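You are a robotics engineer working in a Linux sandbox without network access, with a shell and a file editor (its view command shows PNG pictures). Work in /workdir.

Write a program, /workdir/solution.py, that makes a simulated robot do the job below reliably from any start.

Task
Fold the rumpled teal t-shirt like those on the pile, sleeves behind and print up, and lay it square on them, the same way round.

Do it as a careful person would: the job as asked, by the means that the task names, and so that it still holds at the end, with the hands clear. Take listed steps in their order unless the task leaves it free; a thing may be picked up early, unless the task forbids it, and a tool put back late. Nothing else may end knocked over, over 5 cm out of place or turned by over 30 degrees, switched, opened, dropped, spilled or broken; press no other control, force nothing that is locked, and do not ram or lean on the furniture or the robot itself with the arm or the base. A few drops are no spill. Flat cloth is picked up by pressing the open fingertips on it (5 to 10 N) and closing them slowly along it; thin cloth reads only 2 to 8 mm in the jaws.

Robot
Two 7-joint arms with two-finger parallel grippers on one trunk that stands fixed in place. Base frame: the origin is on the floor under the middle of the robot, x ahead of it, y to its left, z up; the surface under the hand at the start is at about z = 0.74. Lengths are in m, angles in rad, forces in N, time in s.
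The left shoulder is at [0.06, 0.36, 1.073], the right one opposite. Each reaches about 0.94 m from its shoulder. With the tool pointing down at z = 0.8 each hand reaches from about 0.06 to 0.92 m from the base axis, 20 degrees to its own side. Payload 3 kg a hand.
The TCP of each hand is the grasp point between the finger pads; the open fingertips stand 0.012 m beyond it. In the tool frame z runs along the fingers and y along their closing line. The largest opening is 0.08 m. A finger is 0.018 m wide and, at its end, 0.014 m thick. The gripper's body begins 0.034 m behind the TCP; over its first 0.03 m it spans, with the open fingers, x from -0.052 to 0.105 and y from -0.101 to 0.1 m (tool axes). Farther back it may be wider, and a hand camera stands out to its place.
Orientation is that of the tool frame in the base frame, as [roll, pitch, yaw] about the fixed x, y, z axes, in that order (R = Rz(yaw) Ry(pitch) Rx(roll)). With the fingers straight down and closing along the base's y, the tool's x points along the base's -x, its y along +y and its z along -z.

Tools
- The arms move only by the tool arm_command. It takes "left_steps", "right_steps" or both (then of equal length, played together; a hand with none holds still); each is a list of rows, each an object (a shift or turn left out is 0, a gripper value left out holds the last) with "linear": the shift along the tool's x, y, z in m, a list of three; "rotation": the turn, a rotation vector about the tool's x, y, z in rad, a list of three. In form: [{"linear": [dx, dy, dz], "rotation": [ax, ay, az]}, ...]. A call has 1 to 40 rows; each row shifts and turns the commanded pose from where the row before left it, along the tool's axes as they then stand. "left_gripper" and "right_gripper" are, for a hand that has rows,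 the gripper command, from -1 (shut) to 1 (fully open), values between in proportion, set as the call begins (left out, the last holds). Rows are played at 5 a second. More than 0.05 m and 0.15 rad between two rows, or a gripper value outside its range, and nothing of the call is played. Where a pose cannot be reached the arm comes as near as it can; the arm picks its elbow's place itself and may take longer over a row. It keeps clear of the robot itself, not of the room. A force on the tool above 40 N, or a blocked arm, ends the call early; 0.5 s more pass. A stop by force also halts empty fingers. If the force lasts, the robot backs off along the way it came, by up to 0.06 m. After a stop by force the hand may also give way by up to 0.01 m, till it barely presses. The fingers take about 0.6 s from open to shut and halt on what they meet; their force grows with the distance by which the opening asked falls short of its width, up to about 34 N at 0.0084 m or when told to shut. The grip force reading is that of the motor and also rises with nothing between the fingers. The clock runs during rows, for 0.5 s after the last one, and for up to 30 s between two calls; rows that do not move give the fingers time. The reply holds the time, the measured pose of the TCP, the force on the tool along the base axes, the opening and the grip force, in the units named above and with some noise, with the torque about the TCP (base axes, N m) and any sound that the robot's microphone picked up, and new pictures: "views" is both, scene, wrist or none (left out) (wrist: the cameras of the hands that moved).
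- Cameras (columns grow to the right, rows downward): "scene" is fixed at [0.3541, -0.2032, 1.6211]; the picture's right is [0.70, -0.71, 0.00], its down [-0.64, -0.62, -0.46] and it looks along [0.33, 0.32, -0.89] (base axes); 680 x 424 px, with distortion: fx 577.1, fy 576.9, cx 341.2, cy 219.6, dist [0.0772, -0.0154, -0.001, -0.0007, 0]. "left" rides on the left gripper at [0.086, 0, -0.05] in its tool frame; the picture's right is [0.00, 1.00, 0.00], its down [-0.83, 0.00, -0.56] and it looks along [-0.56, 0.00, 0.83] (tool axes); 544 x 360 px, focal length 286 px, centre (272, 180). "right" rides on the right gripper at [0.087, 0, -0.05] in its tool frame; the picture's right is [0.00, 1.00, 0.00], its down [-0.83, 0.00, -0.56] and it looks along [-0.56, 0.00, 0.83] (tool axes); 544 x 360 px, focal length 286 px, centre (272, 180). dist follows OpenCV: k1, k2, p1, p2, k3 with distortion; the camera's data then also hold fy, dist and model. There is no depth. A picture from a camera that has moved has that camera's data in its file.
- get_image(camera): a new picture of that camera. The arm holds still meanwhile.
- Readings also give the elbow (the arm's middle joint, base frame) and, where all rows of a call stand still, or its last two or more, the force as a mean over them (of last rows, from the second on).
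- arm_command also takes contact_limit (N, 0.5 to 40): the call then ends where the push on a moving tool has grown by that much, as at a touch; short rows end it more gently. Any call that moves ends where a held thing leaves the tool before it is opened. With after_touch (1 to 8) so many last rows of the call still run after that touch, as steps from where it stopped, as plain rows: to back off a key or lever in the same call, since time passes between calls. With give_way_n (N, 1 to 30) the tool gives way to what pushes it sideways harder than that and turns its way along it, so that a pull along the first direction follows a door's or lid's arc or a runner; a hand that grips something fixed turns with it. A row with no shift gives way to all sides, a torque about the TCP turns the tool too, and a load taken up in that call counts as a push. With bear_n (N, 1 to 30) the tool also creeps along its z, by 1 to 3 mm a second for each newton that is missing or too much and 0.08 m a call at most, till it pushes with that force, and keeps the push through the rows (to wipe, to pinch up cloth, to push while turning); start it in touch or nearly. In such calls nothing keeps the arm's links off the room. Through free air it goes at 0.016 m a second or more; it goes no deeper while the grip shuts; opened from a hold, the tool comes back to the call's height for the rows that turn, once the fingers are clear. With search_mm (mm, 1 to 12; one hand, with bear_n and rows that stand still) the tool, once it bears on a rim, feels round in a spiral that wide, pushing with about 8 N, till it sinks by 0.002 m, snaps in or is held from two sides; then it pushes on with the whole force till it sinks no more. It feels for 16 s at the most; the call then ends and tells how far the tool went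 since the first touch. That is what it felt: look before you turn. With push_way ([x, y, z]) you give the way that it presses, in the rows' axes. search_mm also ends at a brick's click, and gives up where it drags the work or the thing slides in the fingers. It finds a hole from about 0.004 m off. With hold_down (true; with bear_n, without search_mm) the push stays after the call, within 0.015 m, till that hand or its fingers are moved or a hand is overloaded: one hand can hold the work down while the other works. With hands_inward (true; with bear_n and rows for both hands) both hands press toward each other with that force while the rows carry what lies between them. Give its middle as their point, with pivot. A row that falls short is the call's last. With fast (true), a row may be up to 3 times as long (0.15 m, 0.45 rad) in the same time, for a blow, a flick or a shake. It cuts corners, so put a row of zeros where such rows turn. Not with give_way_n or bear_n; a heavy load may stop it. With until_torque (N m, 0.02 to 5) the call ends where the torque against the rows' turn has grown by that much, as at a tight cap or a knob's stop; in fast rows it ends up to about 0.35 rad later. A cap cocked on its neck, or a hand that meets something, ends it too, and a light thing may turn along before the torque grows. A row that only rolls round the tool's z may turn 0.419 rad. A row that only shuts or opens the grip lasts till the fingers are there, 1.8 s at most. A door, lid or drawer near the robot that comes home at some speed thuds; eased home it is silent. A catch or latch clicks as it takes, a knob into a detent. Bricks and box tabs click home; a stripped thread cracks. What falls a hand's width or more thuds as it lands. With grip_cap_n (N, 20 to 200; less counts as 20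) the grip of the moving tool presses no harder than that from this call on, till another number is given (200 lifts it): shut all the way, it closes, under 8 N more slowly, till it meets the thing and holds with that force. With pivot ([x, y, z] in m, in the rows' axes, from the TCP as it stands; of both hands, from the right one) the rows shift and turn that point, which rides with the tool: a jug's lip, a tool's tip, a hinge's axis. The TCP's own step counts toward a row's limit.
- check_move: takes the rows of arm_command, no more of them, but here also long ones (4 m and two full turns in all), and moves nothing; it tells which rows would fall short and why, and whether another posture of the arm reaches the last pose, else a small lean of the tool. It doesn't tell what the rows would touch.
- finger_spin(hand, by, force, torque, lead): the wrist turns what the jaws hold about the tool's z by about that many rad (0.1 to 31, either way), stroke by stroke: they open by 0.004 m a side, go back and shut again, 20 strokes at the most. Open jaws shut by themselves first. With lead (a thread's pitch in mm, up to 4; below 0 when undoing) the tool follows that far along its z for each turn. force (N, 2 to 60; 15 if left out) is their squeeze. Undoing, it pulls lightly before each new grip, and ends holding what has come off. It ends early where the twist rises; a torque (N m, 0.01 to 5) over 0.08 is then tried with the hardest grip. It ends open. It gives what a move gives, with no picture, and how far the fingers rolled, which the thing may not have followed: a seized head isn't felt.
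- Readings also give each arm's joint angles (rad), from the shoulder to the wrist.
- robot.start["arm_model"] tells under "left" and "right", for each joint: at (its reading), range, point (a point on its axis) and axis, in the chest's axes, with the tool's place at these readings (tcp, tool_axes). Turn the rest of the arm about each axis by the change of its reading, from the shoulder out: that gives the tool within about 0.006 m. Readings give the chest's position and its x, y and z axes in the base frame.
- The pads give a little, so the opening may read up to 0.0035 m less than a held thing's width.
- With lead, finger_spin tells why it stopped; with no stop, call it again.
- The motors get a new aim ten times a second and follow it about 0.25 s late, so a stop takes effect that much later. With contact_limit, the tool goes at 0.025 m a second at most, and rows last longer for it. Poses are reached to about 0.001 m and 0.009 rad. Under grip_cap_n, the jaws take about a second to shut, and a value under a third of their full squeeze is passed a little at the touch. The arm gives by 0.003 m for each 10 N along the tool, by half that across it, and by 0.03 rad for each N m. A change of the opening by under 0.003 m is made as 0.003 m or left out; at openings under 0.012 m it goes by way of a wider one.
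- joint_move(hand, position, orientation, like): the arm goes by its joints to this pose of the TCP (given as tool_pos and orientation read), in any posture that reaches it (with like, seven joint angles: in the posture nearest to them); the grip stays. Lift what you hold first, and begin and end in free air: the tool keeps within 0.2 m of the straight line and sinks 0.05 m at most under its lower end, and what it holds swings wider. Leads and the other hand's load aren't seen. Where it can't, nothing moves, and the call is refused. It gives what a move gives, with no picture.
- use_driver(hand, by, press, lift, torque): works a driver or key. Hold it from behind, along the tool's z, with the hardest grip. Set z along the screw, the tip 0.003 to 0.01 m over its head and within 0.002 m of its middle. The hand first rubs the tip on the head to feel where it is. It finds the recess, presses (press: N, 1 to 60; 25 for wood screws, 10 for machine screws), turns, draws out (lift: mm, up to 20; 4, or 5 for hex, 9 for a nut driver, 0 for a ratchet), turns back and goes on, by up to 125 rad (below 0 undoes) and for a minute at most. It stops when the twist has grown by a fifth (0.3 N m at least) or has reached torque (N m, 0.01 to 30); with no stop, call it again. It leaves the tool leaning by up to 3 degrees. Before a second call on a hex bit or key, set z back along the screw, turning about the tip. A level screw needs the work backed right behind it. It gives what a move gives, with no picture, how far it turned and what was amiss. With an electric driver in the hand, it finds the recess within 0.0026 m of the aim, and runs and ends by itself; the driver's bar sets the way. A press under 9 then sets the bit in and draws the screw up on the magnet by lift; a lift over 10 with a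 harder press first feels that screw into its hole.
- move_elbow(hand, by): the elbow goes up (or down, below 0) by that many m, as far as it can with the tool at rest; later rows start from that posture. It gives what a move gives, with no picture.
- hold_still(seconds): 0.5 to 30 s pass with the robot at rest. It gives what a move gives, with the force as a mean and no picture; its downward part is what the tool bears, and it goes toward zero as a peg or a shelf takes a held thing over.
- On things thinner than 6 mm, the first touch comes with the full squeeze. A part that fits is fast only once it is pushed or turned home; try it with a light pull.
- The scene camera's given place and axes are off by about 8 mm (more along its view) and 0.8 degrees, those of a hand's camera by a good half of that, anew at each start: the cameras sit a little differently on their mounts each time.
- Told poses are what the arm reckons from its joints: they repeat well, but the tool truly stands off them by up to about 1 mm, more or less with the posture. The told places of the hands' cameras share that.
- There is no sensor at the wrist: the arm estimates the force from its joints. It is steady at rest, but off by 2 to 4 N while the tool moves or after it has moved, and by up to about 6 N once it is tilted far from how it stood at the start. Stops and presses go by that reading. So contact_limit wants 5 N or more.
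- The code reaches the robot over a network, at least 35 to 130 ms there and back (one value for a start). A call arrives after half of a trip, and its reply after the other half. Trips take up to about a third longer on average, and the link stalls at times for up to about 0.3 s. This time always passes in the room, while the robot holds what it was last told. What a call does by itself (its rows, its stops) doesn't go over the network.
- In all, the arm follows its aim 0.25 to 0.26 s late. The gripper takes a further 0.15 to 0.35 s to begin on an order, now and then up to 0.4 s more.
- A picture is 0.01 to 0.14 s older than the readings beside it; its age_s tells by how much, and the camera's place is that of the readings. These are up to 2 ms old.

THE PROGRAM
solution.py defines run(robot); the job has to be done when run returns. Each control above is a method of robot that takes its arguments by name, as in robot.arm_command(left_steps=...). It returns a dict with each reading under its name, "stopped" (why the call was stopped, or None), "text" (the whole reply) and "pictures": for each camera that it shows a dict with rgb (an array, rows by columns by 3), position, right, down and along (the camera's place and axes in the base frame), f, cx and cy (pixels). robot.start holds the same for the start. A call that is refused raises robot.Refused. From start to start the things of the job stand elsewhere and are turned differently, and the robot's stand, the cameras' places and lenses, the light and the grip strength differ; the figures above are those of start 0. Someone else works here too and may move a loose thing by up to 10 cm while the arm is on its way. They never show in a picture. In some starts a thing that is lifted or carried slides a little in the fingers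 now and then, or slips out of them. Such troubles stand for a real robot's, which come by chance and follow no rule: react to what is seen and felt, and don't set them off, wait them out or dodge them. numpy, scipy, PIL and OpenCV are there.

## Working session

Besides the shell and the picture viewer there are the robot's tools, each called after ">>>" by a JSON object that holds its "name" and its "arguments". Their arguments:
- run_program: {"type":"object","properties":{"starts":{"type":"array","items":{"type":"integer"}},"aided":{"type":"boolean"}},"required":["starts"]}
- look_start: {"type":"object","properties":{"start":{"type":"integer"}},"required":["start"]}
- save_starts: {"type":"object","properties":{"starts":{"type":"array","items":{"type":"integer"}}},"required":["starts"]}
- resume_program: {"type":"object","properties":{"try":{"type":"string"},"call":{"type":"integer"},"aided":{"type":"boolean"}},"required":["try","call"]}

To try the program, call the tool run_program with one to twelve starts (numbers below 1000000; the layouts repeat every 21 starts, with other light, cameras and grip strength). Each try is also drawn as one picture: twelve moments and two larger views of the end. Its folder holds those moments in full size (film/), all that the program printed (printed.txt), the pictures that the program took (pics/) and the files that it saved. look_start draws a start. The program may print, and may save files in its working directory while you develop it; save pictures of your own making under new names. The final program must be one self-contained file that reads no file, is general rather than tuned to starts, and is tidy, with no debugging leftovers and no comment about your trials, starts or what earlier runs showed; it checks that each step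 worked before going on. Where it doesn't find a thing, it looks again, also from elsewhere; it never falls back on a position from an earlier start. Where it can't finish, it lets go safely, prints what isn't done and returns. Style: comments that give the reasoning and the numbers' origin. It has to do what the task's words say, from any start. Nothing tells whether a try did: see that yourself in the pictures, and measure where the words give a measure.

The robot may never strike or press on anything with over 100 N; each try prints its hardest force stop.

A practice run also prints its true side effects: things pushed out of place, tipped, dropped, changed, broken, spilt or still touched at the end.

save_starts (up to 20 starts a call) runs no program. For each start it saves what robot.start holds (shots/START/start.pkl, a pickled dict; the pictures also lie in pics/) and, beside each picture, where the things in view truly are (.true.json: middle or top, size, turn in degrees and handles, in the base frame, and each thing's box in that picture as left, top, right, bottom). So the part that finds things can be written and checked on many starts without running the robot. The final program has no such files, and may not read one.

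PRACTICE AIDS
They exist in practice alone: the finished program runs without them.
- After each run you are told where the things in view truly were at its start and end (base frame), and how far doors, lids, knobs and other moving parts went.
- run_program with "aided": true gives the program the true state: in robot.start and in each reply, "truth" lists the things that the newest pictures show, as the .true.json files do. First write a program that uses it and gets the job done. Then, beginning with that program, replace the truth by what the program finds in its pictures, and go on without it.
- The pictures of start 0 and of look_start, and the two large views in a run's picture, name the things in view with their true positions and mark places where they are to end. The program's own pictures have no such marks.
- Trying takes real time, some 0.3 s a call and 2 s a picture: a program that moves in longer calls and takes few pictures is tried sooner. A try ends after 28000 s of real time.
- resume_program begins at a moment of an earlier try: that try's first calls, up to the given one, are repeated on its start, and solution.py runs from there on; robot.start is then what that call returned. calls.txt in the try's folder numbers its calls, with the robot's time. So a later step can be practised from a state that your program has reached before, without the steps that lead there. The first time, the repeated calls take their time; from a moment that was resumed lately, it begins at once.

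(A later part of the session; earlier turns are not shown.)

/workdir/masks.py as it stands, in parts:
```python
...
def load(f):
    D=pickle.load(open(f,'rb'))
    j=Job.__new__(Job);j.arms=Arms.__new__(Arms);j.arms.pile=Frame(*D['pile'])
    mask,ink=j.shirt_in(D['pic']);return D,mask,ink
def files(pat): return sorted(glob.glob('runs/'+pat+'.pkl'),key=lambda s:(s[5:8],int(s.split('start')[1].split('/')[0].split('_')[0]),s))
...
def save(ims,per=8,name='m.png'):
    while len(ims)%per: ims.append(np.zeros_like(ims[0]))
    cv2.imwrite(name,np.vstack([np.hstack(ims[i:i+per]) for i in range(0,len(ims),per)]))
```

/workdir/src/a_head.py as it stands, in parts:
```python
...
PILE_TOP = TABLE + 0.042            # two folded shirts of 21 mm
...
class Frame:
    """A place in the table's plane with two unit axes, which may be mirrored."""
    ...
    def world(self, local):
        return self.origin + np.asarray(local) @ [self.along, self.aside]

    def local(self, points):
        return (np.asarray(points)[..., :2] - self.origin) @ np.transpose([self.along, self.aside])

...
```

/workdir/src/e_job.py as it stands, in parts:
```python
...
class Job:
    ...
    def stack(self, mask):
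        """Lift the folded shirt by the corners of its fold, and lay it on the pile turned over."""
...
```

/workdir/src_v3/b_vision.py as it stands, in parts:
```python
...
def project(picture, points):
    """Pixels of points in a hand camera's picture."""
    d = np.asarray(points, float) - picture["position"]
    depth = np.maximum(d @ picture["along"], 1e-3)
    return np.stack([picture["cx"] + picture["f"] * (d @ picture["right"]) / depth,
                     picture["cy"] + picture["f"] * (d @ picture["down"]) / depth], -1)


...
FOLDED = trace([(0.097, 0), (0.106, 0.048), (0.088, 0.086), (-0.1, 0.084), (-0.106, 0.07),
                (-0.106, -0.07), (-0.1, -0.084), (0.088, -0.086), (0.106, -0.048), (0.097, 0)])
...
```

```bash
cd /workdir; sed -n 283,303p src/e_job.py; cat src/a_head.py src/b_vision.py
```

```text
        return (near, sleeve, corner) if flat and straight else None

    def fold_far_side(self, near, sleeve, corner):
        """Fold flank and sleeve in, to the pile's width from the near fold."""
        line = angle(sleeve - corner) - np.pi / 2
        for short in np.arange(0, 0.05, 0.01):  # take the sleeve farther in if its tip is out of reach
            wishes = {hand: (at(grip, TABLE), line + INWARDS[hand])
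                      for hand, grip in zip(HANDS, (sleeve - short * near.aside, corner))}
            if self.arms.reaches(wishes, 0.8, EITHER_WAY):
                break
        self.arms.pinch(wishes, swing=0.8)
        self.fold(near.world((0, WIDTH)), near.aside, LOW + 0.004)
        self.arms.brush_off(-near.aside)
        return "strip"

    def pinch_end(self, grips, heading, opening):
        """Pinch two corners that lie close together, with the jaws closing along heading."""
        arms = self.arms
        wishes = {hand: (at(grip, TABLE + 0.001), heading + INWARDS[hand]) for hand, grip in grips.items()}
        poses = {hand: arms.options(hand, *wish, 0.2, [0])[0][0] for hand, wish in wishes.items()}
        # Each hand comes in from its own side, so that the arms do not meet on the way.
"""Fold the rumpled t-shirt like those on the pile and lay it on them."""
import contextlib
import itertools

import cv2
import numpy as np
from scipy import ndimage
from scipy.optimize import least_squares
from scipy.spatial.transform import Rotation

HANDS = ("left", "right")
SIDE = {"left": 1, "right": -1}
OTHER = {"left": "right", "right": "left"}

TABLE = 0.74
PILE_TOP = TABLE + 0.042            # two folded shirts of 21 mm
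PILE_SIZE = np.array([0.213, 0.176])  # outline of a folded shirt: length, width


class Setback(Exception):
    """A step did not come out as planned."""


class Miss(Setback):
    """The fingers got hold of nothing, so the shirt lies as it did."""


# ---------------------------------------------------------------- plane geometry

def wrap(a):
    return (a + np.pi) % (2 * np.pi) - np.pi


def unit(v):
    return np.asarray(v, float) / np.linalg.norm(v)


def way(a):
    return np.array([np.cos(a), np.sin(a)])


def angle(v):
    return np.arctan2(v[1], v[0])


def across(v):
    """v turned a quarter to the left."""
    return np.array([-v[1], v[0]])


def at(p, z):
    return np.array([p[0], p[1], z])


class Frame:
    """A place in the table's plane with two unit axes, which may be mirrored."""

    def __init__(self, origin, heading, mirror=1):
        self.origin, self.heading, self.mirror = np.asarray(origin, float), wrap(heading), mirror
        self.along = way(heading)
        self.aside = mirror * across(self.along)

    def world(self, local):
        return self.origin + np.asarray(local) @ [self.along, self.aside]

    def local(self, points):
        return (np.asarray(points)[..., :2] - self.origin) @ np.transpose([self.along, self.aside])

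    def beyond(self, points, size):
        """How far points lie outside a rectangle of that size round the origin."""
        return (np.abs(self.local(points)) - size / 2).max(-1)


# ---------------------------------------------------------------- pictures

# Pictures are redrawn as maps of the table: rows run towards the robot, columns to its right.
CELL = 0.002
MAP_CORNER = np.array([1.2, 0.95])
MAP = MAP_CORNER - CELL * np.stack(np.mgrid[:550, :900], -1)


def project(picture, points):
    """Pixels of points in a hand camera's picture."""
    d = np.asarray(points, float) - picture["position"]
    depth = np.maximum(d @ picture["along"], 1e-3)
    return np.stack([picture["cx"] + picture["f"] * (d @ picture["right"]) / depth,
                     picture["cy"] + picture["f"] * (d @ picture["down"]) / depth], -1)


def redraw(picture, z):
    """The picture as a map of the level z, black where the camera does not look."""
    pixels = project(picture, np.dstack([MAP, np.full(MAP.shape[:2], z)])).astype("f4")
    return cv2.remap(picture["rgb"].astype("f4"), pixels[..., 0], pixels[..., 1], cv2.INTER_LINEAR)


def teal(image):
    """Green against red is 0.3 on the cloth, and 0 or less on table, floor and robot."""
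    red, green, _ = cv2.split(cv2.GaussianBlur(image, (0, 0), 0.8))
    return (green - red) / (green + red + 12) > 0.09


def area(mask):
    return mask.sum() * CELL ** 2


def regions(mask, least):
    """The connected parts of a mask of at least that area (m²), largest first."""
    labels, count = ndimage.label(mask)
    areas = np.bincount(labels.ravel(), minlength=count + 1)[1:] * CELL ** 2
    return [labels == i + 1 for i in np.argsort(-areas) if areas[i] >= least]


def cloth_and_print(image):
    """Masks of all cloth, and of what it encloses that is brighter than itself."""
    plain = ndimage.binary_opening(teal(image))
    cloth = ndimage.binary_fill_holes(plain)
    red = image[..., 0]
    return cloth, cloth & ~plain & (red > 1.5 * np.median(red[plain]) if plain.any() else False)


def edge_distance(mask):
    """A function for the distance of points from the mask's edge, negative inside."""
    field = CELL * (cv2.distanceTransform((~mask).astype("u1"), cv2.DIST_L2, 5)
                    - cv2.distanceTransform(mask.astype("u1"), cv2.DIST_L2, 5))
    return lambda points: ndimage.map_coordinates(
        field, np.moveaxis((MAP_CORNER - points) / CELL, -1, 0), order=1, mode="nearest")


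def rim(mask):
    """The points along the outline of a mask, in order."""
    contours, _ = cv2.findContours(mask.astype("u1"), cv2.RETR_EXTERNAL, cv2.CHAIN_APPROX_NONE)
    column, row = max(contours, key=len)[:, 0].T
    return MAP[row, column]


def trace(corners, step=0.008):
    """Points along a line through these corners."""
    corners = np.asarray(corners, float)
    run = np.r_[0, np.cumsum(np.linalg.norm(np.diff(corners, axis=0), axis=1))]
    marks = np.linspace(0, run[-1], int(run[-1] / step) + 1)
    return np.stack([np.interp(marks, run, c) for c in corners.T], -1)


def settle(distance, outline, frame):
    """Shift and turn a frame till an outline given in it lies on the mask's edge.

    Returns the new frame and the outline's distances from the edge."""
    middle = outline.mean(0)

    def moved(x):
        turned = Frame((0, 0), frame.heading + x[2], frame.mirror)
        return Frame(frame.world(middle) + x[:2] - turned.world(middle), turned.heading, frame.mirror)

    # Misfits over 3 mm count for less and less, so a hidden stretch does not pull.
    fit = least_squares(lambda x: np.r_[distance(moved(x).world(outline)), 0.05 * x[:2], 0.01 * x[2]],
                        np.zeros(3), loss="cauchy", f_scale=0.003, x_scale=[1, 1, 8])
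    return moved(fit.x), fit.fun[:-3]


# The outline of a folded shirt, from its middle towards the collar and to its side: the
# shoulders slope, the collar's corners stand highest. Its print lies 45 mm below the middle.
FOLDED = trace([(0.097, 0), (0.106, 0.048), (0.088, 0.086), (-0.1, 0.084), (-0.106, 0.07),
                (-0.106, -0.07), (-0.1, -0.084), (0.088, -0.086), (0.106, -0.048), (0.097, 0)])
PRINT_BELOW = 0.045


def print_marks(image):
    """The middles of all prints in a map, each weighted by its brightness."""
    _, ink = cloth_and_print(image)
    marks = []
    for patch in regions(ndimage.binary_dilation(ink, iterations=5), 0.003):
        red = image[..., 0][patch]
        weight = np.maximum(red - np.percentile(red, 25) * 1.25, 0)
        marks.append(weight @ MAP[patch] / weight.sum())
    return marks


def find_folded(picture, z):
    """Frames of all folded shirts that show their print, the best fitting first."""
    image = redraw(picture, z)
    distance = edge_distance(cloth_and_print(image)[0])
    found = []
    for mark in print_marks(image):
        guesses = [Frame(mark + PRINT_BELOW * way(a), a) for a in np.arange(0, 2 * np.pi, 0.05)]
        guess = min(guesses, key=lambda f: np.minimum(np.abs(distance(f.world(FOLDED))), 0.02).mean())
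        frame, gaps = settle(distance, FOLDED, guess)
        if np.mean(np.abs(gaps) < 0.008) > 0.6 and gaps.max() < 0.02:
            found.append((np.abs(gaps).mean(), frame))
    return [frame for _, frame in sorted(found, key=lambda f: f[0])]


# Half the flat shirt's outline, measured in pictures: from the middle of the hem towards
# the collar, and towards one side.
LENGTH, HALF_WIDTH = 0.44, 0.154
COLLAR_CORNER, SLEEVE_TIP = np.array([LENGTH, 0.048]), np.array([0.335, 0.25])
NECK = trace([(0.433, -0.035), (0.427, -0.017), (0.427, 0.017), COLLAR_CORNER, (0.431, 0.062), (0.408, 0.125)], 0.005)
FLANK = trace([(0.397, 0.155), SLEEVE_TIP, (0.258, 0.198), (0.272, 0.16), (0, HALF_WIDTH)])
CUFF = trace([(0.384, 0.175), SLEEVE_TIP, (0.277, 0.211)], 0.004)
SHOULDER = trace([SLEEVE_TIP, (0.397, 0.155), (0.408, 0.125), (0.431, 0.062)], 0.005)


def find_outline(mask, parts, corner, places, headings):
    """Where parts of the flat shirt's outline, given with weights, best fit the mask's edge.

    The search puts one corner of the first part on each of the places. Returns frame and misfit."""
    distance = edge_distance(mask)

    def misfit(frame, shifts=0):
        # Other cloth may hide an edge, but no edge can lie on the bare table.
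        gaps = [distance(shifts + frame.world(part[::2])) for part, _ in parts]
        return sum(weight * np.where(g > 0, g, np.minimum(-g, 0.012)).mean(-1) for g, (_, weight) in zip(gaps, parts))

    fits = []
    for heading, mirror in headings:
        turned = Frame((0, 0), heading, mirror)
        shifts = places[:, None] - turned.world(corner)
        guess = Frame(shifts[misfit(turned, shifts).argmin(), 0], heading, mirror)
        fits.append(settle(distance, parts[0][0], guess)[0])
    frame = min(fits, key=misfit)
    return frame, misfit(frame)


def find_neck(mask):
    """Look for the collar and the far shoulder. Sleeve and flank swing about, so they count for less."""
    headings = [(turn - mirror * np.pi / 2, mirror) for mirror in (1, -1) for turn in np.arange(-1.2, 1.2, 0.1)]
    return find_outline(mask, [(NECK, 1), (FLANK, 0.15)],
                        COLLAR_CORNER, rim(mask)[::2], headings)


def find_sleeve(mask):
    """The frame of a sleeve that points away from the robot at the shirt's left end, or None."""
    places = rim(mask)[::2]
    sleeve, misfit = find_outline(mask, [(CUFF, 1)], SLEEVE_TIP, places[places[:, 1] > places[:, 1].max() - 0.08],
                                  [(heading, -1) for heading in np.arange(1.5, 2.8, 0.1)])
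    corner = hem_corner(mask, sleeve)
    # Any square corner fits a cuff, but only a sleeve has the armpit's dent close beside it.
    dent = edge_distance(mask)(trace([sleeve.world(SLEEVE_TIP), corner]))
    in_place = np.all(np.abs(sleeve.local(corner) - (0.04, 0.155)) < (0.045, 0.11))
    return sleeve if misfit < 0.0029 and in_place and dent.max() > 0.013 and dent.argmax() < len(dent) / 2 else None


def shoulder_grip(mask, sleeve):
    """A place on the sleeve's upper edge, as near the fold line as that edge lies open, in the sleeve's frame."""
    gaps = edge_distance(mask)(sleeve.world(SHOULDER))
    last = np.r_[np.abs(gaps) > 0.012, True].argmax() - 1
    index = max(last - 11, 12)  # 55 mm short of its end, where cloth lies over it, but 60 mm from the tip
    return SHOULDER[index] + (0.01 + gaps[index]) * across(unit(SHOULDER[index - 1] - SHOULDER[index]))


def tip(points, direction, inset=0.016):
    """Where to pinch the corner of the cloth that stands out farthest in a direction."""
    reach = points @ direction
    end = points[reach > reach.max() - 0.004]
    end = end[np.linalg.norm(end - end.mean(0), axis=1).argmin()]
    near = points[np.linalg.norm(points - end, axis=1) < 0.04]
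    return end + inset * unit(near.mean(0) - end)


def hem_corner(mask, neck):
    """Where to pinch the hem corner on the side of that shoulder."""
    return tip(MAP[mask], unit(neck.aside - 1.2 * neck.along))


def near_edge(mask):
    """A frame along the mask's near edge, from right to left, and how far that edge bulges."""
    columns = np.flatnonzero(mask.any(0))[35:-25]  # without the sloping shoulder and the hem
    x, y = MAP[len(mask) - 1 - mask[::-1, columns].argmax(0), columns].T
    line = np.polyfit(y, x, 1)
    start = y.min() - 25 * CELL
    return Frame((np.polyval(line, start), start), angle((line[0], 1)), -1), np.abs(np.polyval(line, y) - x).max()


def rectangle(mask):
    """Frame, size and filled share of the rectangle round a mask; the frame points about to the right."""
    outline = rim(mask)
    turned = min((Frame((0, 0), turn - np.pi / 2) for turn in np.arange(-0.5, 0.5, 0.01)),
                 key=lambda frame: np.ptp(frame.local(outline), axis=0).prod())
    local = turned.local(outline)
    size = np.ptp(local, axis=0) + CELL
    middle = turned.world((local.min(0) + local.max(0)) / 2)
    return Frame(middle, turned.heading), size, area(mask) / size.prod()


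def end_corners(mask, frame, inset):
    """Where the hands pinch the two corners of the end that the frame points at."""
    along, aside = frame.local(MAP[mask]).T
    grips = {}
    for hand, side in SIDE.items():
        out = (side * aside[along > along.max() - 0.04]).max() - 0.016
        grips[hand] = frame.world((along[np.abs(side * aside - out) < 0.008].max() - inset, side * out))
    return grips
```

```bash
cd /workdir; cat src/c_arm.py src/d_arms.py; cat src/z_dev.py src/x6.py; cat seq.py sh.py lg.sh
```

```text
# ---------------------------------------------------------------- the arms' geometry
#
# A pose is [x, y, z, heading, lean x, lean y]. The heading points from the hand's camera to
# its fingers, and the jaws close across it; the lean tips the fingers that way from straight
# down. The functions here take whole arrays of poses.

def shoulder(hand):
    return np.array([0.06, 0.36 * SIDE[hand], 1.073])


def tool_axes(poses):
    poses = np.asarray(poses, float)
    none = np.zeros(poses.shape[:-1])
    lean = Rotation.from_rotvec(np.stack([poses[..., 5], -poses[..., 4], none], -1))
    spin = Rotation.from_rotvec(np.stack([none, none, poses[..., 3]], -1))
    return (lean * spin).as_matrix() @ np.diag([-1.0, 1.0, -1.0])


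def usual(hand, heading):
    """The same heading within the wrist's range, whose middle points 0.8 rad inwards."""
    return wrap(heading + 0.8 * SIDE[hand]) - 0.8 * SIDE[hand]


def dot(a, b):
    return (a * b).sum(-1, keepdims=True)


def overreach(hand, poses):
    """By about how many metres poses are out of reach; negative within it."""
    poses = np.asarray(poses, float)
    axes = tool_axes(poses)
    # The wrist lies 0.207 m behind the TCP and 0.088 m off the tool's axis (arm model).
    back = shoulder(hand) - (poses[..., :3] - 0.207 * axes[..., 2])
    along = dot(back, axes[..., 2])[..., 0]
    too_far = np.hypot(along, np.sqrt(dot(back, back)[..., 0] - along ** 2) - 0.088) - 0.70
    out = poses[..., :2] - shoulder(hand)[:2]
    radius = np.linalg.norm(out, axis=-1)
    # The last joint turns the heading 1.8 rad outwards and 3.35 rad inwards from straight out.
    outwards = SIDE[hand] * (poses[..., 3] - np.arctan2(out[..., 1], out[..., 0]))
    twisted = 0.1 * np.maximum(outwards - 1.8, -3.35 - outwards)
    # Close to the shoulder the elbow cannot fold enough to point the fingers outwards.
    lean = dot(axes[..., :2, 2], out)[..., 0] / radius
    cramped = 0.2 * (lean - 1.3 * (radius - 0.25) - 1.2 * np.maximum(0, poses[..., 2] - 0.9))
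    return np.max([too_far, twisted, cramped], axis=0)


# The lowest corners of the gripper's body and camera, in the tool's axes.
UNDERSIDE = np.array([(x, s * y, -0.034) for x, y in ((0.105, 0.025), (0.03, 0.1), (-0.03, 0.1), (-0.052, 0.04))
                      for s in (1, -1)])


def in_base(places, axes, points):
    return places[..., None, :3] + np.einsum("...ij,nj->...ni", axes, points)


def tip_height(lean):
    """How far the fingertips (12 mm beyond the TCP, 18 mm wide) reach below the TCP."""
    return 0.012 * np.cos(lean) + 0.009 * np.abs(np.sin(lean))


# Balls that cover gripper, camera and flange: place in the tool's axes, and radius.
HAND_BALLS = np.array([*((0, y, -0.07, 0.036) for y in np.linspace(-0.07, 0.07, 5)), (0.08, 0, -0.06, 0.032),
                       (0, 0, -0.13, 0.055), (0, 0, -0.17, 0.047), (0, 0, -0.21, 0.047), (0, 0, -0.25, 0.045)])
# Balls that cover the forearm, which bends round the wrist on its inner side: distance from
# the wrist towards the elbow and towards that side, and radius.
FOREARM_BALLS = np.array([(0, 0, 0.052), (0, 0.04, 0.052), (0, 0.08, 0.052), (0.05, 0.08, 0.035), (0.1, 0.08, 0.035),
                          (0.15, 0.08, 0.035), (0.21, 0, 0.06), (0.26, 0, 0.06), (0.31, 0, 0.06)])
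BALL_RADII = np.r_[HAND_BALLS[:, 3], FOREARM_BALLS[:, 2]].astype("f4")


class Linkage:
    """One arm's joints, from the robot's arm model. Each method takes a whole array of postures."""

    def __init__(self, hand, start):
        model = start["arm_model"][hand]
        self.side, self.rest, self.range = SIDE[hand], np.array(model["at"]), np.array(model["range"])
        self.points = np.array(model["point"] + [model["tcp"]]) + start["chest position"]
        self.axes, self.tool = np.array(model["axis"]), np.transpose(model["tool_axes"])

    def frames(self, joints):
        """The points on the joints' axes and the TCP, the joints' axes, and the tool's axes."""
        turned = np.tile(np.eye(3), (len(joints), 1, 1))
        points, axes = [np.tile(self.points[0], (len(joints), 1))], []
        for axis, link, change in zip(self.axes, np.diff(self.points, axis=0), (joints - self.rest).T):
            turned = turned @ Rotation.from_rotvec(np.outer(change, axis)).as_matrix()
            axes.append(turned @ axis)
            points.append(points[-1] + turned @ link)
        return np.stack(points, 1), np.stack(axes, 1), turned @ self.tool

    def follow(self, joints, start, goals):
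        """The postures after going straight to each goal pose, with the least joint motion, as the arm does."""
        joints = np.tile(joints, (len(goals), 1))
        steps = int(np.abs((goals - start) / [0.06, 0.06, 0.06, 0.3, 0.2, 0.2]).max()) + 1
        for share in np.minimum(np.arange(1, steps + 3) / steps, 1):
            poses = start + share * (goals - start)
            points, axes, tool = self.frames(joints)
            error = np.c_[poses[:, :3] - points[:, 7], Rotation.from_matrix(tool_axes(poses) @ tool.swapaxes(1, 2)).as_rotvec()]
            effect = np.dstack([np.cross(axes, points[:, 7:] - points[:, :7]), axes])
            joints += (effect @ np.linalg.solve(effect.swapaxes(1, 2) @ effect + 3e-4 * np.eye(6), error[..., None]))[..., 0]
        return joints

    def room(self, joints):
        """How far the joint nearest to its end is from it."""
        return np.minimum(joints - self.range[:, 0], self.range[:, 1] - joints).min(1)

    def balls(self, joints):
        points, axes, tool = self.frames(joints)
        forearm = points[:, 4:5] + self.side * (FOREARM_BALLS[:, :1] * axes[:, 4:5] - FOREARM_BALLS[:, 1:2] * axes[:, 5:6])
        return np.concatenate([in_base(points[:, 7], tool, HAND_BALLS[:, :3]), forearm], 1).astype("f4")


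def arm_gaps(left, right):
    """The gap between the arms for each pair out of two arrays of their balls. The robot stops at about 0.01."""
    squares = dot(left, left)[:, :, None] + dot(right, right)[..., 0] - 2 * np.tensordot(left, right, (2, 2))
    return (np.sqrt(np.abs(squares)) - BALL_RADII[:, None, None] - BALL_RADII).min((1, 3))


# ---------------------------------------------------------------- driving the arms

LEANS = [(0, 0)] + [r * way(a) for r in np.arange(0.15, 1.1, 0.15) for a in np.arange(12) * np.pi / 6]
EITHER_WAY = (0, np.pi)


class Arms:
    """Both arms with their jaws and cameras."""

    def __init__(self, robot):
        self.robot, self.reading = robot, robot.start
        self.links = {hand: Linkage(hand, robot.start) for hand in HANDS}
        self.aim = {}        # commanded places of hands that rest on something
        self.holding = set()
        self.pile = None     # its frame, with the heading towards the collar
        self.edge = 0        # x of the table's near edge
        self.mount_error = {hand: np.zeros(6) for hand in HANDS}

    def place(self, hand):
        return np.array(self.reading[hand + "_tool_pos"], float)

    def axes(self, hand):
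        return Rotation.from_euler("xyz", self.reading[hand + "_orientation"]).as_matrix()

    def pose(self, hand):
        axes = self.axes(hand)
        lean = axes[:2, 2] / np.sinc(np.arccos(np.clip(-axes[2, 2], -1, 1)) / np.pi)
        upright = Rotation.from_rotvec([-lean[1], lean[0], 0]).apply(axes[:, 1])
        return np.r_[self.place(hand), usual(hand, angle(upright) - np.pi / 2), lean]

    def shifted(self, hand, by):
        return self.pose(hand) + np.r_[by, 0, 0, 0]

    def joints(self, hand):
        return np.array(self.reading[hand + "_joint angles"], float)

    def gaps(self, poses):
        """The gap between the arms for each pair out of {hand: array of poses}, reached from where they are."""
        return arm_gaps(*(link.balls(link.follow(self.joints(hand), self.pose(hand), poses[hand]))
                          for hand, link in self.links.items()))

    # -- choosing how to hold the hands

    def options(self, hand, point, heading, swing=0.4, flips=None):
        """The best poses at a point, with headings up to swing from the one wished, their costs and faults.

        With flips, the turns that may be added, they are poses for a pinch: the point is on
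        the surface, and the hand leans only so that both fingertips stay level."""
        turns = np.linspace(-swing, swing, 2 * int(np.ceil(swing / 0.2)) + 1)
        if flips:
            rows = [(*(point[:2] - 0.006 * np.sin(lean) * way(h)), point[2] + tip_height(lean) + 0.0005,
                     h, *(lean * way(h)), abs(turn))
                    for turn, flip, lean in itertools.product(turns, flips, np.arange(-0.6, 0.51, 0.1))
                    for h in [usual(hand, heading + turn + flip)]]
        else:
            rows = [(*point, heading + turn, *lean, abs(turn)) for turn in turns for lean in LEANS]
        poses, turned = np.array(rows)[:, :6], np.array(rows)[:, 6]
        corners = in_base(poses, tool_axes(poses), UNDERSIDE)
        floor = np.where(corners[..., 0] > self.edge - 0.015, TABLE + 0.012, 0)
        if self.pile:
            floor[self.pile.beyond(corners, PILE_SIZE) < 0.025] = PILE_TOP + 0.003
        faults = np.maximum(overreach(hand, poses), 0) + np.maximum((floor - corners[..., 2]).max(1), 0)
        # A centimetre of fault outweighs any lean, turn or twist of the wrist.
        costs = (100 * faults + 0.3 * turned + 0.3 * np.linalg.norm(poses[:, 4:], axis=1)
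                 + 0.03 * np.abs(poses[:, 3] + 0.8 * SIDE[hand]))
        best = np.argsort(costs)[:120]
        return poses[best], costs[best], faults[best]

    def reaches(self, wishes, swing=0.4, flips=None):
        """Whether each hand of {hand: (point, heading)} can get there, the other arm apart."""
        return all(self.options(hand, *wish, swing, flips)[2][0] <= 0 for hand, wish in wishes.items())

    def plan(self, stages, swing=0.4, flips=None):
        """Poses for a list of {hand: (point, heading)}, and by how much the worst falls short.

        The arms' joints are followed along the way, to keep them off their ends and the arms apart."""
        joints, last = {hand: self.joints(hand) for hand in HANDS}, {hand: self.pose(hand) for hand in HANDS}
        path, worst = [], 0
        for wishes in stages:
            poses, costs, faults, postures = {}, {}, {}, {}
            for hand, link in self.links.items():
                if hand not in wishes:
                    poses[hand], costs[hand], faults[hand] = last[hand][None], np.zeros(1), np.zeros(1)
                else:
                    poses[hand], costs[hand], faults[hand] = self.options(hand, *wishes[hand], swing, flips)
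                postures[hand] = link.follow(joints[hand], last[hand], poses[hand])
                costs[hand] = (costs[hand] + 4 * np.maximum(0.15 - link.room(postures[hand]), 0)
                               + 0.2 * np.linalg.norm(poses[hand][:, 4:] - last[hand][4:], axis=1) * (not flips))
            gaps = arm_gaps(*(link.balls(postures[hand]) for hand, link in self.links.items()))
            total = 25 * np.maximum(0.05 - gaps, 0) + 100 * np.maximum(0.02 - gaps, 0) + np.add.outer(costs["left"], costs["right"])
            pair = np.unravel_index(total.argmin(), total.shape)
            for hand, i in zip(HANDS, pair):
                joints[hand], last[hand] = postures[hand][i], poses[hand][i]
                worst = max(worst, faults[hand][i], 0.015 - gaps[pair])
            path.append({hand: last[hand] for hand in wishes})
        return path, worst

    def carry(self, stages, swing=0.4, step=0.045):
        """Move through a list of {hand: (point, heading)}."""
        self.move(self.plan(stages, swing)[0], step)

    def turned(self, points, turn=0):
        """{hand: point} with each hand's present heading plus turn."""
        return {hand: (point, self.pose(hand)[3] + turn) for hand, point in points.items()}

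    # -- moving

    def command(self, **arguments):
        self.reading = self.robot.arm_command(**arguments)
        for hand in list(self.holding):
            if self.reading[hand + "_width"] < 0.0007:  # empty jaws read 0, cloth 2 mm or more
                self.holding.discard(hand)
                raise Setback(f"the cloth slipped from the {hand} hand")
        return self.reading["stopped"]

    def move(self, stages, step=0.045, jaws=None, **limits):
        """Go straight from each {hand: pose} to the next. Returns True if a limit ended it."""
        hands = [hand for hand in HANDS if any(hand in stage for stage in stages)]
        now = {hand: np.r_[self.aim.pop(hand, self.place(hand)), self.pose(hand)[3:]] for hand in hands}
        axes = {hand: self.axes(hand) for hand in hands}
        rows = {hand: [] for hand in hands}
        for stage in stages:
            change = {hand: stage.get(hand, now[hand]) - now[hand] for hand in hands}
            count = int(max(max(np.linalg.norm(c[:3]) / step, np.linalg.norm(c[3:]) / 0.125)
                            for c in change.values())) + 1
            for hand, _ in itertools.product(hands, range(count)):
                now[hand] = now[hand] + change[hand] / count
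                turn = Rotation.from_matrix(axes[hand].T @ tool_axes(now[hand])).as_rotvec()
                turn /= max(1, np.linalg.norm(turn) / 0.148)
                rows[hand].append({"linear": (axes[hand].T @ change[hand][:3] / count).tolist(),
                                   "rotation": turn.tolist()})
                axes[hand] = axes[hand] @ Rotation.from_rotvec(turn).as_matrix()
        for first in range(0, len(rows[hands[0]]), 40):
            arguments = {hand + "_steps": rows[hand][first:first + 40] for hand in hands}
            if jaws is not None:
                arguments.update({hand + "_gripper": jaws / 0.04 - 1 for hand in hands})
            stopped = self.command(**arguments, **limits)
            if stopped and limits:
                return True
            if stopped:
                raise Setback(stopped)
        return False

    def set_elbow(self, hand, outwards=0.0):
        """Swing the elbow straight up, or about that many rad outwards, with the hand in free air.

        Left to themselves the elbows wander, till the forearms meet or a shoulder joint is at its end."""
        like = self.joints(hand)
        bearing = -SIDE[hand] * angle(self.place(hand) - shoulder(hand))
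        like[[0, 1, 2, 4]] = np.array([bearing, 0.3, 0, 0]) + outwards * np.array([-1, 0.5, 1.6, -0.8])
        if np.abs(like - self.joints(hand))[[0, 2]].max() > 0.35:
            # If it is refused, the moves that follow are planned for the posture that the arm has.
            with contextlib.suppress(self.robot.Refused):
                self.reading = self.robot.joint_move(hand=hand, position=self.place(hand).tolist(), like=like.tolist(),
                                                     orientation=list(self.reading[hand + "_orientation"]))

    def set_jaws(self, hands, opening):
        # Rows that barely move, since a row that stands still waits for the slowly closing jaws.
        arguments = {}
        for hand in hands:
            arguments[hand + "_steps"] = [{"linear": [0.0002 * sign, 0, 0]} for sign in (1, -1)]
            arguments[hand + "_gripper"] = opening / 0.04 - 1
        self.command(**arguments)

    def pinch(self, wishes, swing=0.4, opening=0.03, clear=0.07, flips=EITHER_WAY):
        """Press the open fingertips on the cloth at {hand: (point, heading)} and close them."""
        (poses,), fault = self.plan([{hand: (at(p, TABLE) if len(p) == 2 else p, heading)
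                                      for hand, (p, heading) in wishes.items()}], swing, flips)
        if fault > 0.012:
            raise Miss("the cloth is out of reach")
        # The steps shrink towards the table, as the arm overshoots a sudden stop. The cloth's
        # own thickness then gives the 5 to 10 N of pressure.
        self.move([{hand: pose + [0, 0, above, 0, 0, 0] for hand, pose in poses.items()}
                   for above in (clear, 0.022, 0.009, 0.003, 0)], jaws=opening)
        if max(np.linalg.norm(self.place(hand) - pose[:3]) for hand, pose in poses.items()) > 0.025:
            raise Miss("a hand did not get to the cloth")
        self.aim.update({hand: pose[:3] for hand, pose in poses.items()})
        self.set_jaws(poses, 0.013)  # gather the cloth first, then squeeze it
        self.set_jaws(poses, 0)
        # Jaws that met a thick bunch halt with under 10 N; shut anew, they press with over 20 N.
        weak = [hand for hand in poses if self.reading[hand + "_finger_force"] < 15]
        if weak:
            self.set_jaws(weak, max(self.reading[hand + "_width"] for hand in weak) + 0.003)
            self.set_jaws(weak, 0)
        caught = {hand for hand in poses if self.reading[hand + "_width"] > 0.001}
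        self.holding |= caught
        if caught != set(poses):
            raise Miss("the fingers missed the cloth")

    def stretch(self, direction, by):
        """Move the hands apart along a direction, gently. Returns the pull between them in N."""
        self.move([{hand: self.shifted(hand, at(SIDE[hand] * by / 2 * direction, 0)) for hand in HANDS}],
                  step=0.005, contact_limit=8)
        return np.subtract(self.reading["right_wrist_force"], self.reading["left_wrist_force"])[:2] @ direction / 2

    def release(self, hands, opening=0.03, rise=0.07):
        hands = list(hands)
        self.holding -= set(hands)
        self.set_jaws(hands, opening)
        self.move([{hand: self.shifted(hand, [0, 0, rise]) for hand in hands}])

    def brush_off(self, direction):
        """Let go at the end of a fold, and brush on over the cloth.

        Its edge is doubled back in the jaws. The rear finger strokes it out, while the hand
        tips so that the front finger clears what lies ahead."""
        self.holding.clear()
        self.set_jaws(HANDS, 0.055)
        self.move([{hand: self.pose(hand) + np.r_[0.05 * direction, up, 0, 0.2 * direction] for hand in HANDS}
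                   for up in (0.005, 0.07)], step=0.02)

    # -- cameras

    def raw_picture(self, hand):
        return self.robot.get_image(camera=hand)["pictures"][hand]

    def picture(self, hand):
        return remounted(self.raw_picture(hand), self.mount_error[hand])


def remounted(picture, error):
    """The picture with its camera shifted and turned by error, given in the camera's axes."""
    axes = np.transpose([picture["right"], picture["down"], picture["along"]])
    right, down, along = (axes @ Rotation.from_rotvec(error[3:]).as_matrix()).T
    return {**picture, "position": picture["position"] + axes @ error[:3],
            "right": right, "down": down, "along": along}


def camera_pose(target, heading, lean, distance, off_centre=(0, 0)):
    """The pose from which a hand's camera sees the target that far off its axis (tangents)."""
    pose = np.r_[0, 0, 0, heading, lean * way(heading)]
    right, down = off_centre
    ray = unit([-0.56 - 0.83 * down, right, 0.83 - 0.56 * down])  # the camera's axes in the tool's
    pose[:3] = target - tool_axes(pose) @ ([0.086, 0, -0.05] + distance * ray)
    return pose


def parked(hand):
    return np.array([0.42, 0.56 * SIDE[hand], 1.06, -0.5 * SIDE[hand], 0, 0])


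import pickle,time,os,sys,traceback
np.set_printoptions(precision=3,suppress=True,linewidth=220)
def note(*a):
    with open('log.txt','a') as f: print(*[round(float(x),4) if isinstance(x,(float,np.floating)) else x for x in a],file=f)
class Tap:
    def __init__(s,r): s.r=r;s.start=r.start;s.n=0;s.Refused=r.Refused;s.truth=None;s.t=0;s.cap=400;s.t0=time.time();s.real=1e9;s.rec=[]
    def __getattr__(s,name):
        def f(**k):
            try: L=getattr(s.r,name)(**k)
            except s.Refused as e: note('REFUSED',name,e);raise
            s.n+=1;note(s.n,'t=%.1f'%L.get('time_s',0),name,*([k['hand'],np.round(k['like'],2),np.array(L[k['hand']+'_joint angles']),np.array(L[k['hand']+'_tool_pos'])-k['position'],L['stopped']] if name=='joint_move' else []));return L
        return f
    def arm_command(s,**k):
        t=time.time();L=s.r.arm_command(**k);s.n+=1;s.t=L['time_s']
        who=[f.name for f in traceback.extract_stack() if f.name not in('arm_command','command','move','run','<module>','mv','pinch') or f.name=='pinch' and f.lineno<800][-2:]
        note(s.n,'t=%.1f'%L['time_s'],'/'.join(who),*[x for h in HANDS if h+'_steps' in k for x in (h[0].upper(),np.array(L[h+'_tool_pos']),'w%.1f'%(1000*L[h+'_width']),'g%.0f'%L[h+'_finger_force'],'fz%.0f'%L[h+'_wrist_force'][2])],(L['stopped'] or '')[:110],*[x[x.find('(row'):] for x in L['text'].split('\n') if 'out of reach' in x],'r%.0f'%(time.time()-t))
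        with open('arms.pkl','ab') as f: pickle.dump((s.n,who,{k:v for k,v in L.items() if k not in('pictures','truth')}),f)
        return L
    def get_image(s,**k):
        L=s.r.get_image(**k);s.n+=1;s.truth=L.get('truth');return L
_pic=Arms.picture
def picture(s,hand):
    p=_pic(s,hand);st=[f.name for f in traceback.extract_stack()]
    name=[n for n in st if n not in('look','picture','<listcomp>','sight_pile')][-1].replace('step',s.job.stage)
    c=s.job.bench+[0.16,0] if s.job.bench is not None else (0.6,0.1)
    if hand=='right' and 'pinch_lowest' not in st and s.pile: c=s.pile.origin
    s.file='%03d_%s_%s.pkl'%(s.robot.n,name,hand[0]);s.D={'pic':p,'truth':s.robot.truth,'centre':c,'marks':[],'pile':s.pile and (s.pile.origin,s.pile.heading)}
    pickle.dump(s.D,open(s.file,'wb'));return p
Arms.picture=picture
_pinch=Arms.pinch
def pinch(s,wishes,*a,**k):
    if hasattr(s,'D'): s.D['marks']+=[w[0] for w in wishes.values()];pickle.dump(s.D,open(s.file,'wb'))
    try: return _pinch(s,wishes,*a,**k)
    finally: note('   pose',*[s.pose(h)[3:] for h in wishes])
Arms.pinch=pinch
_step=Job.step
def step(s):
    r=s.arms.robot
    if time.time()-r.t0>r.real+{'heap':0,'shaken':0,'turned':300,'tucked':600}.get(s.stage,1500): raise RuntimeError('cap')
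    return _step(s)
Job.step=step
def begin(robot):
    job=Job(Tap(robot));job.arms.job=job.arms.robot.job=job;note(os.getcwd());return job
def snap(job):
    r=job.arms.robot;r.get_image(camera='scene')
    for t in r.truth or []:
        if t['name']=='teal t-shirt': note('   truth',np.array(t['own_corners']+[t['neck']]).round(2).tolist())
Job.peek=snap
_run=run
def run(robot):
    global Job
    job=begin(robot);job.arms.robot.real=5400;J=Job;Job=lambda r:job
    try:
        _run(job.arms.robot);snap(job);note('FINISHED',job.stage)
    except Exception:
        note(traceback.format_exc())
import sys,glob,os,pickle
os.chdir('/workdir')
for f in 'a_head b_vision'.split(): exec(open('src/%s.py'%f).read())
# seq.py runno scale glob [starts]: one row per start of the overview pictures
no,sc,pat=sys.argv[1],float(sys.argv[2]),sys.argv[3];only=sys.argv[4:]
rows=[]
for d in sorted(glob.glob('runs/%s_*'%no),key=lambda s:int(s.split('start')[1].split('_')[0])):
    if only and d.split('start')[1] not in only: continue
    row=[]
    for f in sorted(sum([glob.glob(d+'/'+p+'.pkl') for p in pat.split(',')],[])):
        D=pickle.load(open(f,'rb'));c=D['centre'];r=CELL/sc;n=int(0.23/r);m=int(0.3/r)
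        X,Y=np.meshgrid(c[0]-0.02-r*np.arange(-n,n),c[1]-r*np.arange(-m,m),indexing='ij')
        uv=project(D['pic'],np.stack([X,Y,np.full_like(X,0.744)],-1)).astype('f4')
        im=cv2.remap(D['pic']['rgb'],uv[...,0],uv[...,1],cv2.INTER_LINEAR)[...,::-1]
        im=np.ascontiguousarray((255*(im/255.)**0.65).astype('u1'))
        px=lambda q:(int(m+(c[1]-q[1])/r),int(n+(c[0]-0.02-q[0])/r))
        for t in D.get('truth') or []:
            if t['name']=='teal t-shirt':
                for i,q in enumerate(t['own_corners']+[t['neck']]): cv2.circle(im,px(q),2,[(0,0,255),(0,128,255),(255,0,255),(255,0,0),(255,255,255)][i],-1)
        for q in D['marks']: cv2.drawMarker(im,px(q),(0,255,255),cv2.MARKER_CROSS,7)
        cv2.putText(im,d[14:]+'/'+os.path.basename(f)[:7],(3,12),0,0.4,(0,0,0),1);row.append(im)
    if row: rows.append(row)
per=max(1,1980//rows[0][0].shape[1]);Z=np.zeros_like(rows[0][0])
if max(map(len,rows))*2<=per: rows=[sum([r+[Z]*(max(map(len,rows))-len(r)) for r in rows],[])];per-=per%1
rows=[r[i:i+per] for r in rows for i in range(0,len(r),per)];n=max(map(len,rows))
cv2.imwrite('m.png',np.vstack([np.hstack(r+[Z]*(n-len(r))) for r in rows]))
from masks import *
ims=[]
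for k in sys.argv[3:]:
    r,s,n=k.split('/');f=glob.glob('runs/%s_start%s/%s_*.pkl'%(r,s,n))[0];D,mask,ink=load(f)
    t=[t for t in D['truth'] or [] if t['name']=='teal t-shirt']
    draw=[([q],c,2) for q,c in zip(t[0]['own_corners']+[t[0]['neck']],[(0,0,255),(0,128,255),(255,0,255),(255,0,0),(255,255,255)])] if t else []
    ims.append(tile(D,mask,draw+[(D['marks'],(0,255,255),1)],[k],float(sys.argv[2])))
save(ims,int(sys.argv[1]))
#!/bin/bash
# lg.sh RUN starts... : compact summary
r=$1; shift
for s in "$@"; do echo "=== $s: $(sed '/^Traceback/,$d' runs/${r}_start$s/log.txt | grep -v "t=\|pose\|^cal\|^span\|^/work\|^fit\|^edge" | cut -c1-110 | sed 's/STAGE />/;s/SETBACK/!!/' | tr '\n' '|') $(tail -n 2 runs/${r}_start$s/log.txt | tr '\n' ' ' | cut -c1-100)"; done
```

```bash
cd /workdir; sed -n 262,284p src/e_job.py; cat masks.py; python3 seq.py 021 0.9 '*lies_neatly_r'; ls runs/021_start27
```

```text
        """Carry what the hands hold over a line in an arch, to its mirror image."""
        arms = self.arms
        held = {hand: arms.place(hand) for hand in HANDS}
        out = {hand: (p[:2] - line) @ normal for hand, p in held.items()}
        stages = [{hand: at(p[:2] - normal * out[hand] * (1 - np.cos(a)),
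                            p[2] + (height - p[2]) * a / np.pi + arch * abs(out[hand]) * np.sin(a))
                   for hand, p in held.items()} for a in np.linspace(0, np.pi, 8)[1:]]
        arms.carry([arms.turned(stage) for stage in stages], step=0.03)

    def far_side(self, mask, neck):
        """The near fold's frame and the grips at the far sleeve and hem, or None if the shirt lies amiss."""
        near, bulge = near_edge(mask)
        points = MAP[mask]
        sleeve = tip(points[near.local(points)[:, 0] > 0.5 * near.local(points)[:, 0].max()], near.aside,
                     0.016 + 0.005 * self.misses)
        corner = hem_corner(mask, near) + 0.004 * self.misses * (near.along - near.aside)
        collar_out, sleeve_out, corner_out = near.local([neck.world((0.427, 0)), sleeve, corner])[:, 1]
        note("near", bulge, collar_out, sleeve_out, corner_out, np.linalg.norm(sleeve - corner), wrap(neck.heading - near.heading))
        # Lying flat, sleeve and corner are 0.3 m apart; a pleat between them takes 3 cm of that.
        flat = sleeve_out > 0.27 and abs(corner_out - 0.22) < 0.04 and np.linalg.norm(sleeve - corner) > 0.275
        straight = bulge < 0.015 and abs(collar_out - FOLD_LINE) < 0.02 and abs(wrap(neck.heading - near.heading)) < 0.25
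        return (near, sleeve, corner) if flat and straight else None

import sys,glob,os,pickle
os.chdir('/workdir')
for f in 'a_head b_vision c_arm d_arms e_job'.split(): exec(open('src/%s.py'%f).read())
def load(f):
    D=pickle.load(open(f,'rb'))
    j=Job.__new__(Job);j.arms=Arms.__new__(Arms);j.arms.pile=Frame(*D['pile'])
    mask,ink=j.shirt_in(D['pic']);return D,mask,ink
def files(pat): return sorted(glob.glob('runs/'+pat+'.pkl'),key=lambda s:(s[5:8],int(s.split('start')[1].split('/')[0].split('_')[0]),s))
def tile(D,mask,draw,txt,sc=0.8):
    c=MAP[mask];c=(c.min(0)+c.max(0))/2;r=CELL/sc;n=int(0.22/r);m=int(0.3/r)
    X,Y=np.meshgrid(c[0]-r*np.arange(-n,n),c[1]-r*np.arange(-m,m),indexing='ij')
    uv=project(D['pic'],np.stack([X,Y,np.full_like(X,0.744)],-1)).astype('f4')
    im=cv2.remap(D['pic']['rgb'],uv[...,0],uv[...,1],cv2.INTER_LINEAR)[...,::-1]
    im=np.ascontiguousarray((255*(im/255.)**0.65).astype('u1'))
    px=lambda q:(int(m+(c[1]-q[1])/r),int(n+(c[0]-q[0])/r))
    for P,col,rad in draw:
        for q in P: cv2.circle(im,px(q),rad,col,-1)
    for i,t in enumerate(txt): cv2.putText(im,t,(3,12+12*i),0,0.38,(0,0,0),1)
    return im
def save(ims,per=8,name='m.png'):
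    while len(ims)%per: ims.append(np.zeros_like(ims[0]))
    cv2.imwrite(name,np.vstack([np.hstack(ims[i:i+per]) for i in range(0,len(ims),per)]))
002_survey_l.pkl
003_survey_r.pkl
025_find_pile_r.pkl
028_heap_r.pkl
029_heap_l.pkl
036_pinch_lowest_r.pkl
046_pinch_lowest_l.pkl
058_shaken_r.pkl
059_shaken_l.pkl
072_turned_r.pkl
073_turned_l.pkl
087_tucked_r.pkl
088_tucked_l.pkl
097_strip_r.pkl
098_strip_l.pkl
114_packet_r.pkl
115_packet_l.pkl
120_find_pile_r.pkl
138_lies_neatly_r.pkl
143_find_pile_r.pkl
145_lies_neatly_r.pkl
arms.pkl
calls.txt
film
film.png
log.txt
pics
printed.txt
solution.py
```

View /workdir/m.png

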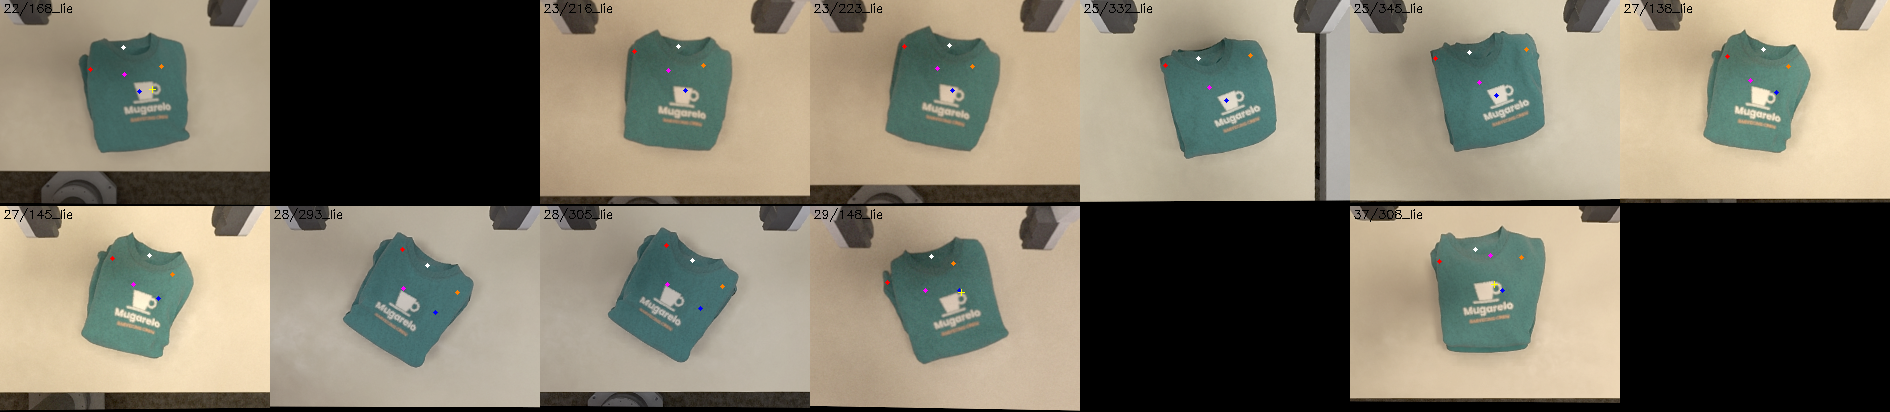

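```bash
cd /workdir; cat > neat.py <<'EOF'
from masks import *
ims=[]
for f in files(sys.argv[1]):
    D=pickle.load(open(f,'rb'));pile=Frame(*D['pile']);T={t['name']:t for t in D['truth'] or []}
    r=0.00075;n=int(0.17/r);m=int(0.15/r);z=PILE_TOP+0.012
    A,B=np.meshgrid(-r*np.arange(-n,n),-r*np.arange(-m,m),indexing='ij')
    W=pile.world(np.stack([A,B],-1))
    uv=project(D['pic'],np.dstack([W,np.full_like(A,z)])).astype('f4')
    im=cv2.remap(D['pic']['rgb'],uv[...,0],uv[...,1],cv2.INTER_CUBIC)[...,::-1]
    im=np.ascontiguousarray((255*(im/255.)**0.65).astype('u1'))
    def px(q): l=pile.local(q);return (int(m-l[1]/r),int(n-l[0]/r))
    for q in pile.world(FOLDED): cv2.circle(im,px(q),1,(0,255,255),-1)
    t=T.get('teal t-shirt')
    if t:
        for i,q in enumerate(t['own_corners']+[t['neck']]): cv2.circle(im,px(q),3,[(0,0,255),(0,128,255),(255,0,255),(255,0,0),(255,255,255)][i],-1)
    cv2.putText(im,f[5:-4],(3,12),0,0.4,(0,0,0),1);ims.append(im)
    if len(sys.argv)>2: print(f,pile.origin.round(3),round(pile.heading,3),D['truth'])
save(ims,4)
EOF
python3 neat.py '021_*/*lies_neatly_r' 1 | head -3
```

```text
runs/021_start22/168_lies_neatly_r.pkl [ 0.558 -0.35 ] 0.164 [{'name': 'teal t-shirt', 'centre': [0.548, -0.349, 0.798], 'corners': [[0.436, -0.284, 0.799], [0.465, -0.452, 0.794], [0.649, -0.442, 0.786], [0.621, -0.242, 0.797]], 'top_z': 0.824, 'own_corners': [[0.613, -0.25, 0.79], [0.62, -0.408, 0.786], [0.601, -0.326, 0.801], [0.564, -0.359, 0.799]], 'lies_open': 0.29, 'neck': [0.661, -0.325, 0.784]}, {'name': 'folded teal t-shirt', 'centre': [0.554, -0.347, 0.771], 'size': [0.189, 0.229, 0.021], 'yaw': -80.0, 'tilt': 0, 'foot_top_z': [0.761, 0.782]}, {'name': 'folded teal t-shirt', 'centre': [0.566, -0.335, 0.75], 'size': [0.189, 0.229, 0.021], 'yaw':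 -82.0, 'tilt': 0, 'foot_top_z': [0.738, 0.762]}]
runs/021_start23/216_lies_neatly_r.pkl [ 0.663 -0.199] -0.101 [{'name': 'teal t-shirt', 'centre': [0.654, -0.197, 0.795], 'corners': [[0.546, -0.267, 0.792], [0.738, -0.306, 0.791], [0.757, -0.108, 0.776], [0.572, -0.1, 0.802]], 'top_z': 0.818, 'own_corners': [[0.757, -0.108, 0.776], [0.726, -0.261, 0.783], [0.716, -0.184, 0.795], [0.671, -0.222, 0.791]], 'lies_open': 0.29, 'neck': [0.768, -0.207, 0.783]}, {'name': 'folded teal t-shirt', 'centre': [0.663, -0.198, 0.771], 'size': [0.189, 0.229, 0.021], 'yaw': -96.0, 'tilt': 0, 'foot_top_z': [0.761, 0.782]}, {'name': 'folded teal t-shirt', 'centre': [0.672, -0.207, 0.75], 'size': [0.189, 0.229, 0.021], 'yaw': -96.0, 'tilt': 0, 'foot_top_z': [0.738, 0.762]}]
runs/021_start23/223_lies_neatly_r.pkl [ 0.639 -0.366] -0.172 [{'name': 'teal t-shirt', 'centre': [0.633, -0.356, 0.795], 'corners': [[0.519, -0.416, 0.792], [0.707, -0.472, 0.79], [0.744, -0.275, 0.779], [0.56, -0.251, 0.802]], 'top_z': 0.818, 'own_corners': [[0.744, -0.275, 0.779], [0.699, -0.426, 0.783], [0.696, -0.349, 0.795], [0.647, -0.382, 0.791]], 'lies_open': 0.3, 'neck': [0.746, -0.376, 0.783]}, {'name': 'folded teal t-shirt', 'centre': [0.642, -0.356, 0.771], 'size': [0.189, 0.229, 0.021], 'yaw': -101.0, 'tilt': 0, 'foot_top_z': [0.761, 0.782]}, {'name': 'folded teal t-shirt', 'centre': [0.65, -0.366, 0.75], 'size': [0.189, 0.229, 0.021], 'yaw': -101.0, 'tilt': 0, 'foot_top_z': [0.738, 0.762]}]
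```

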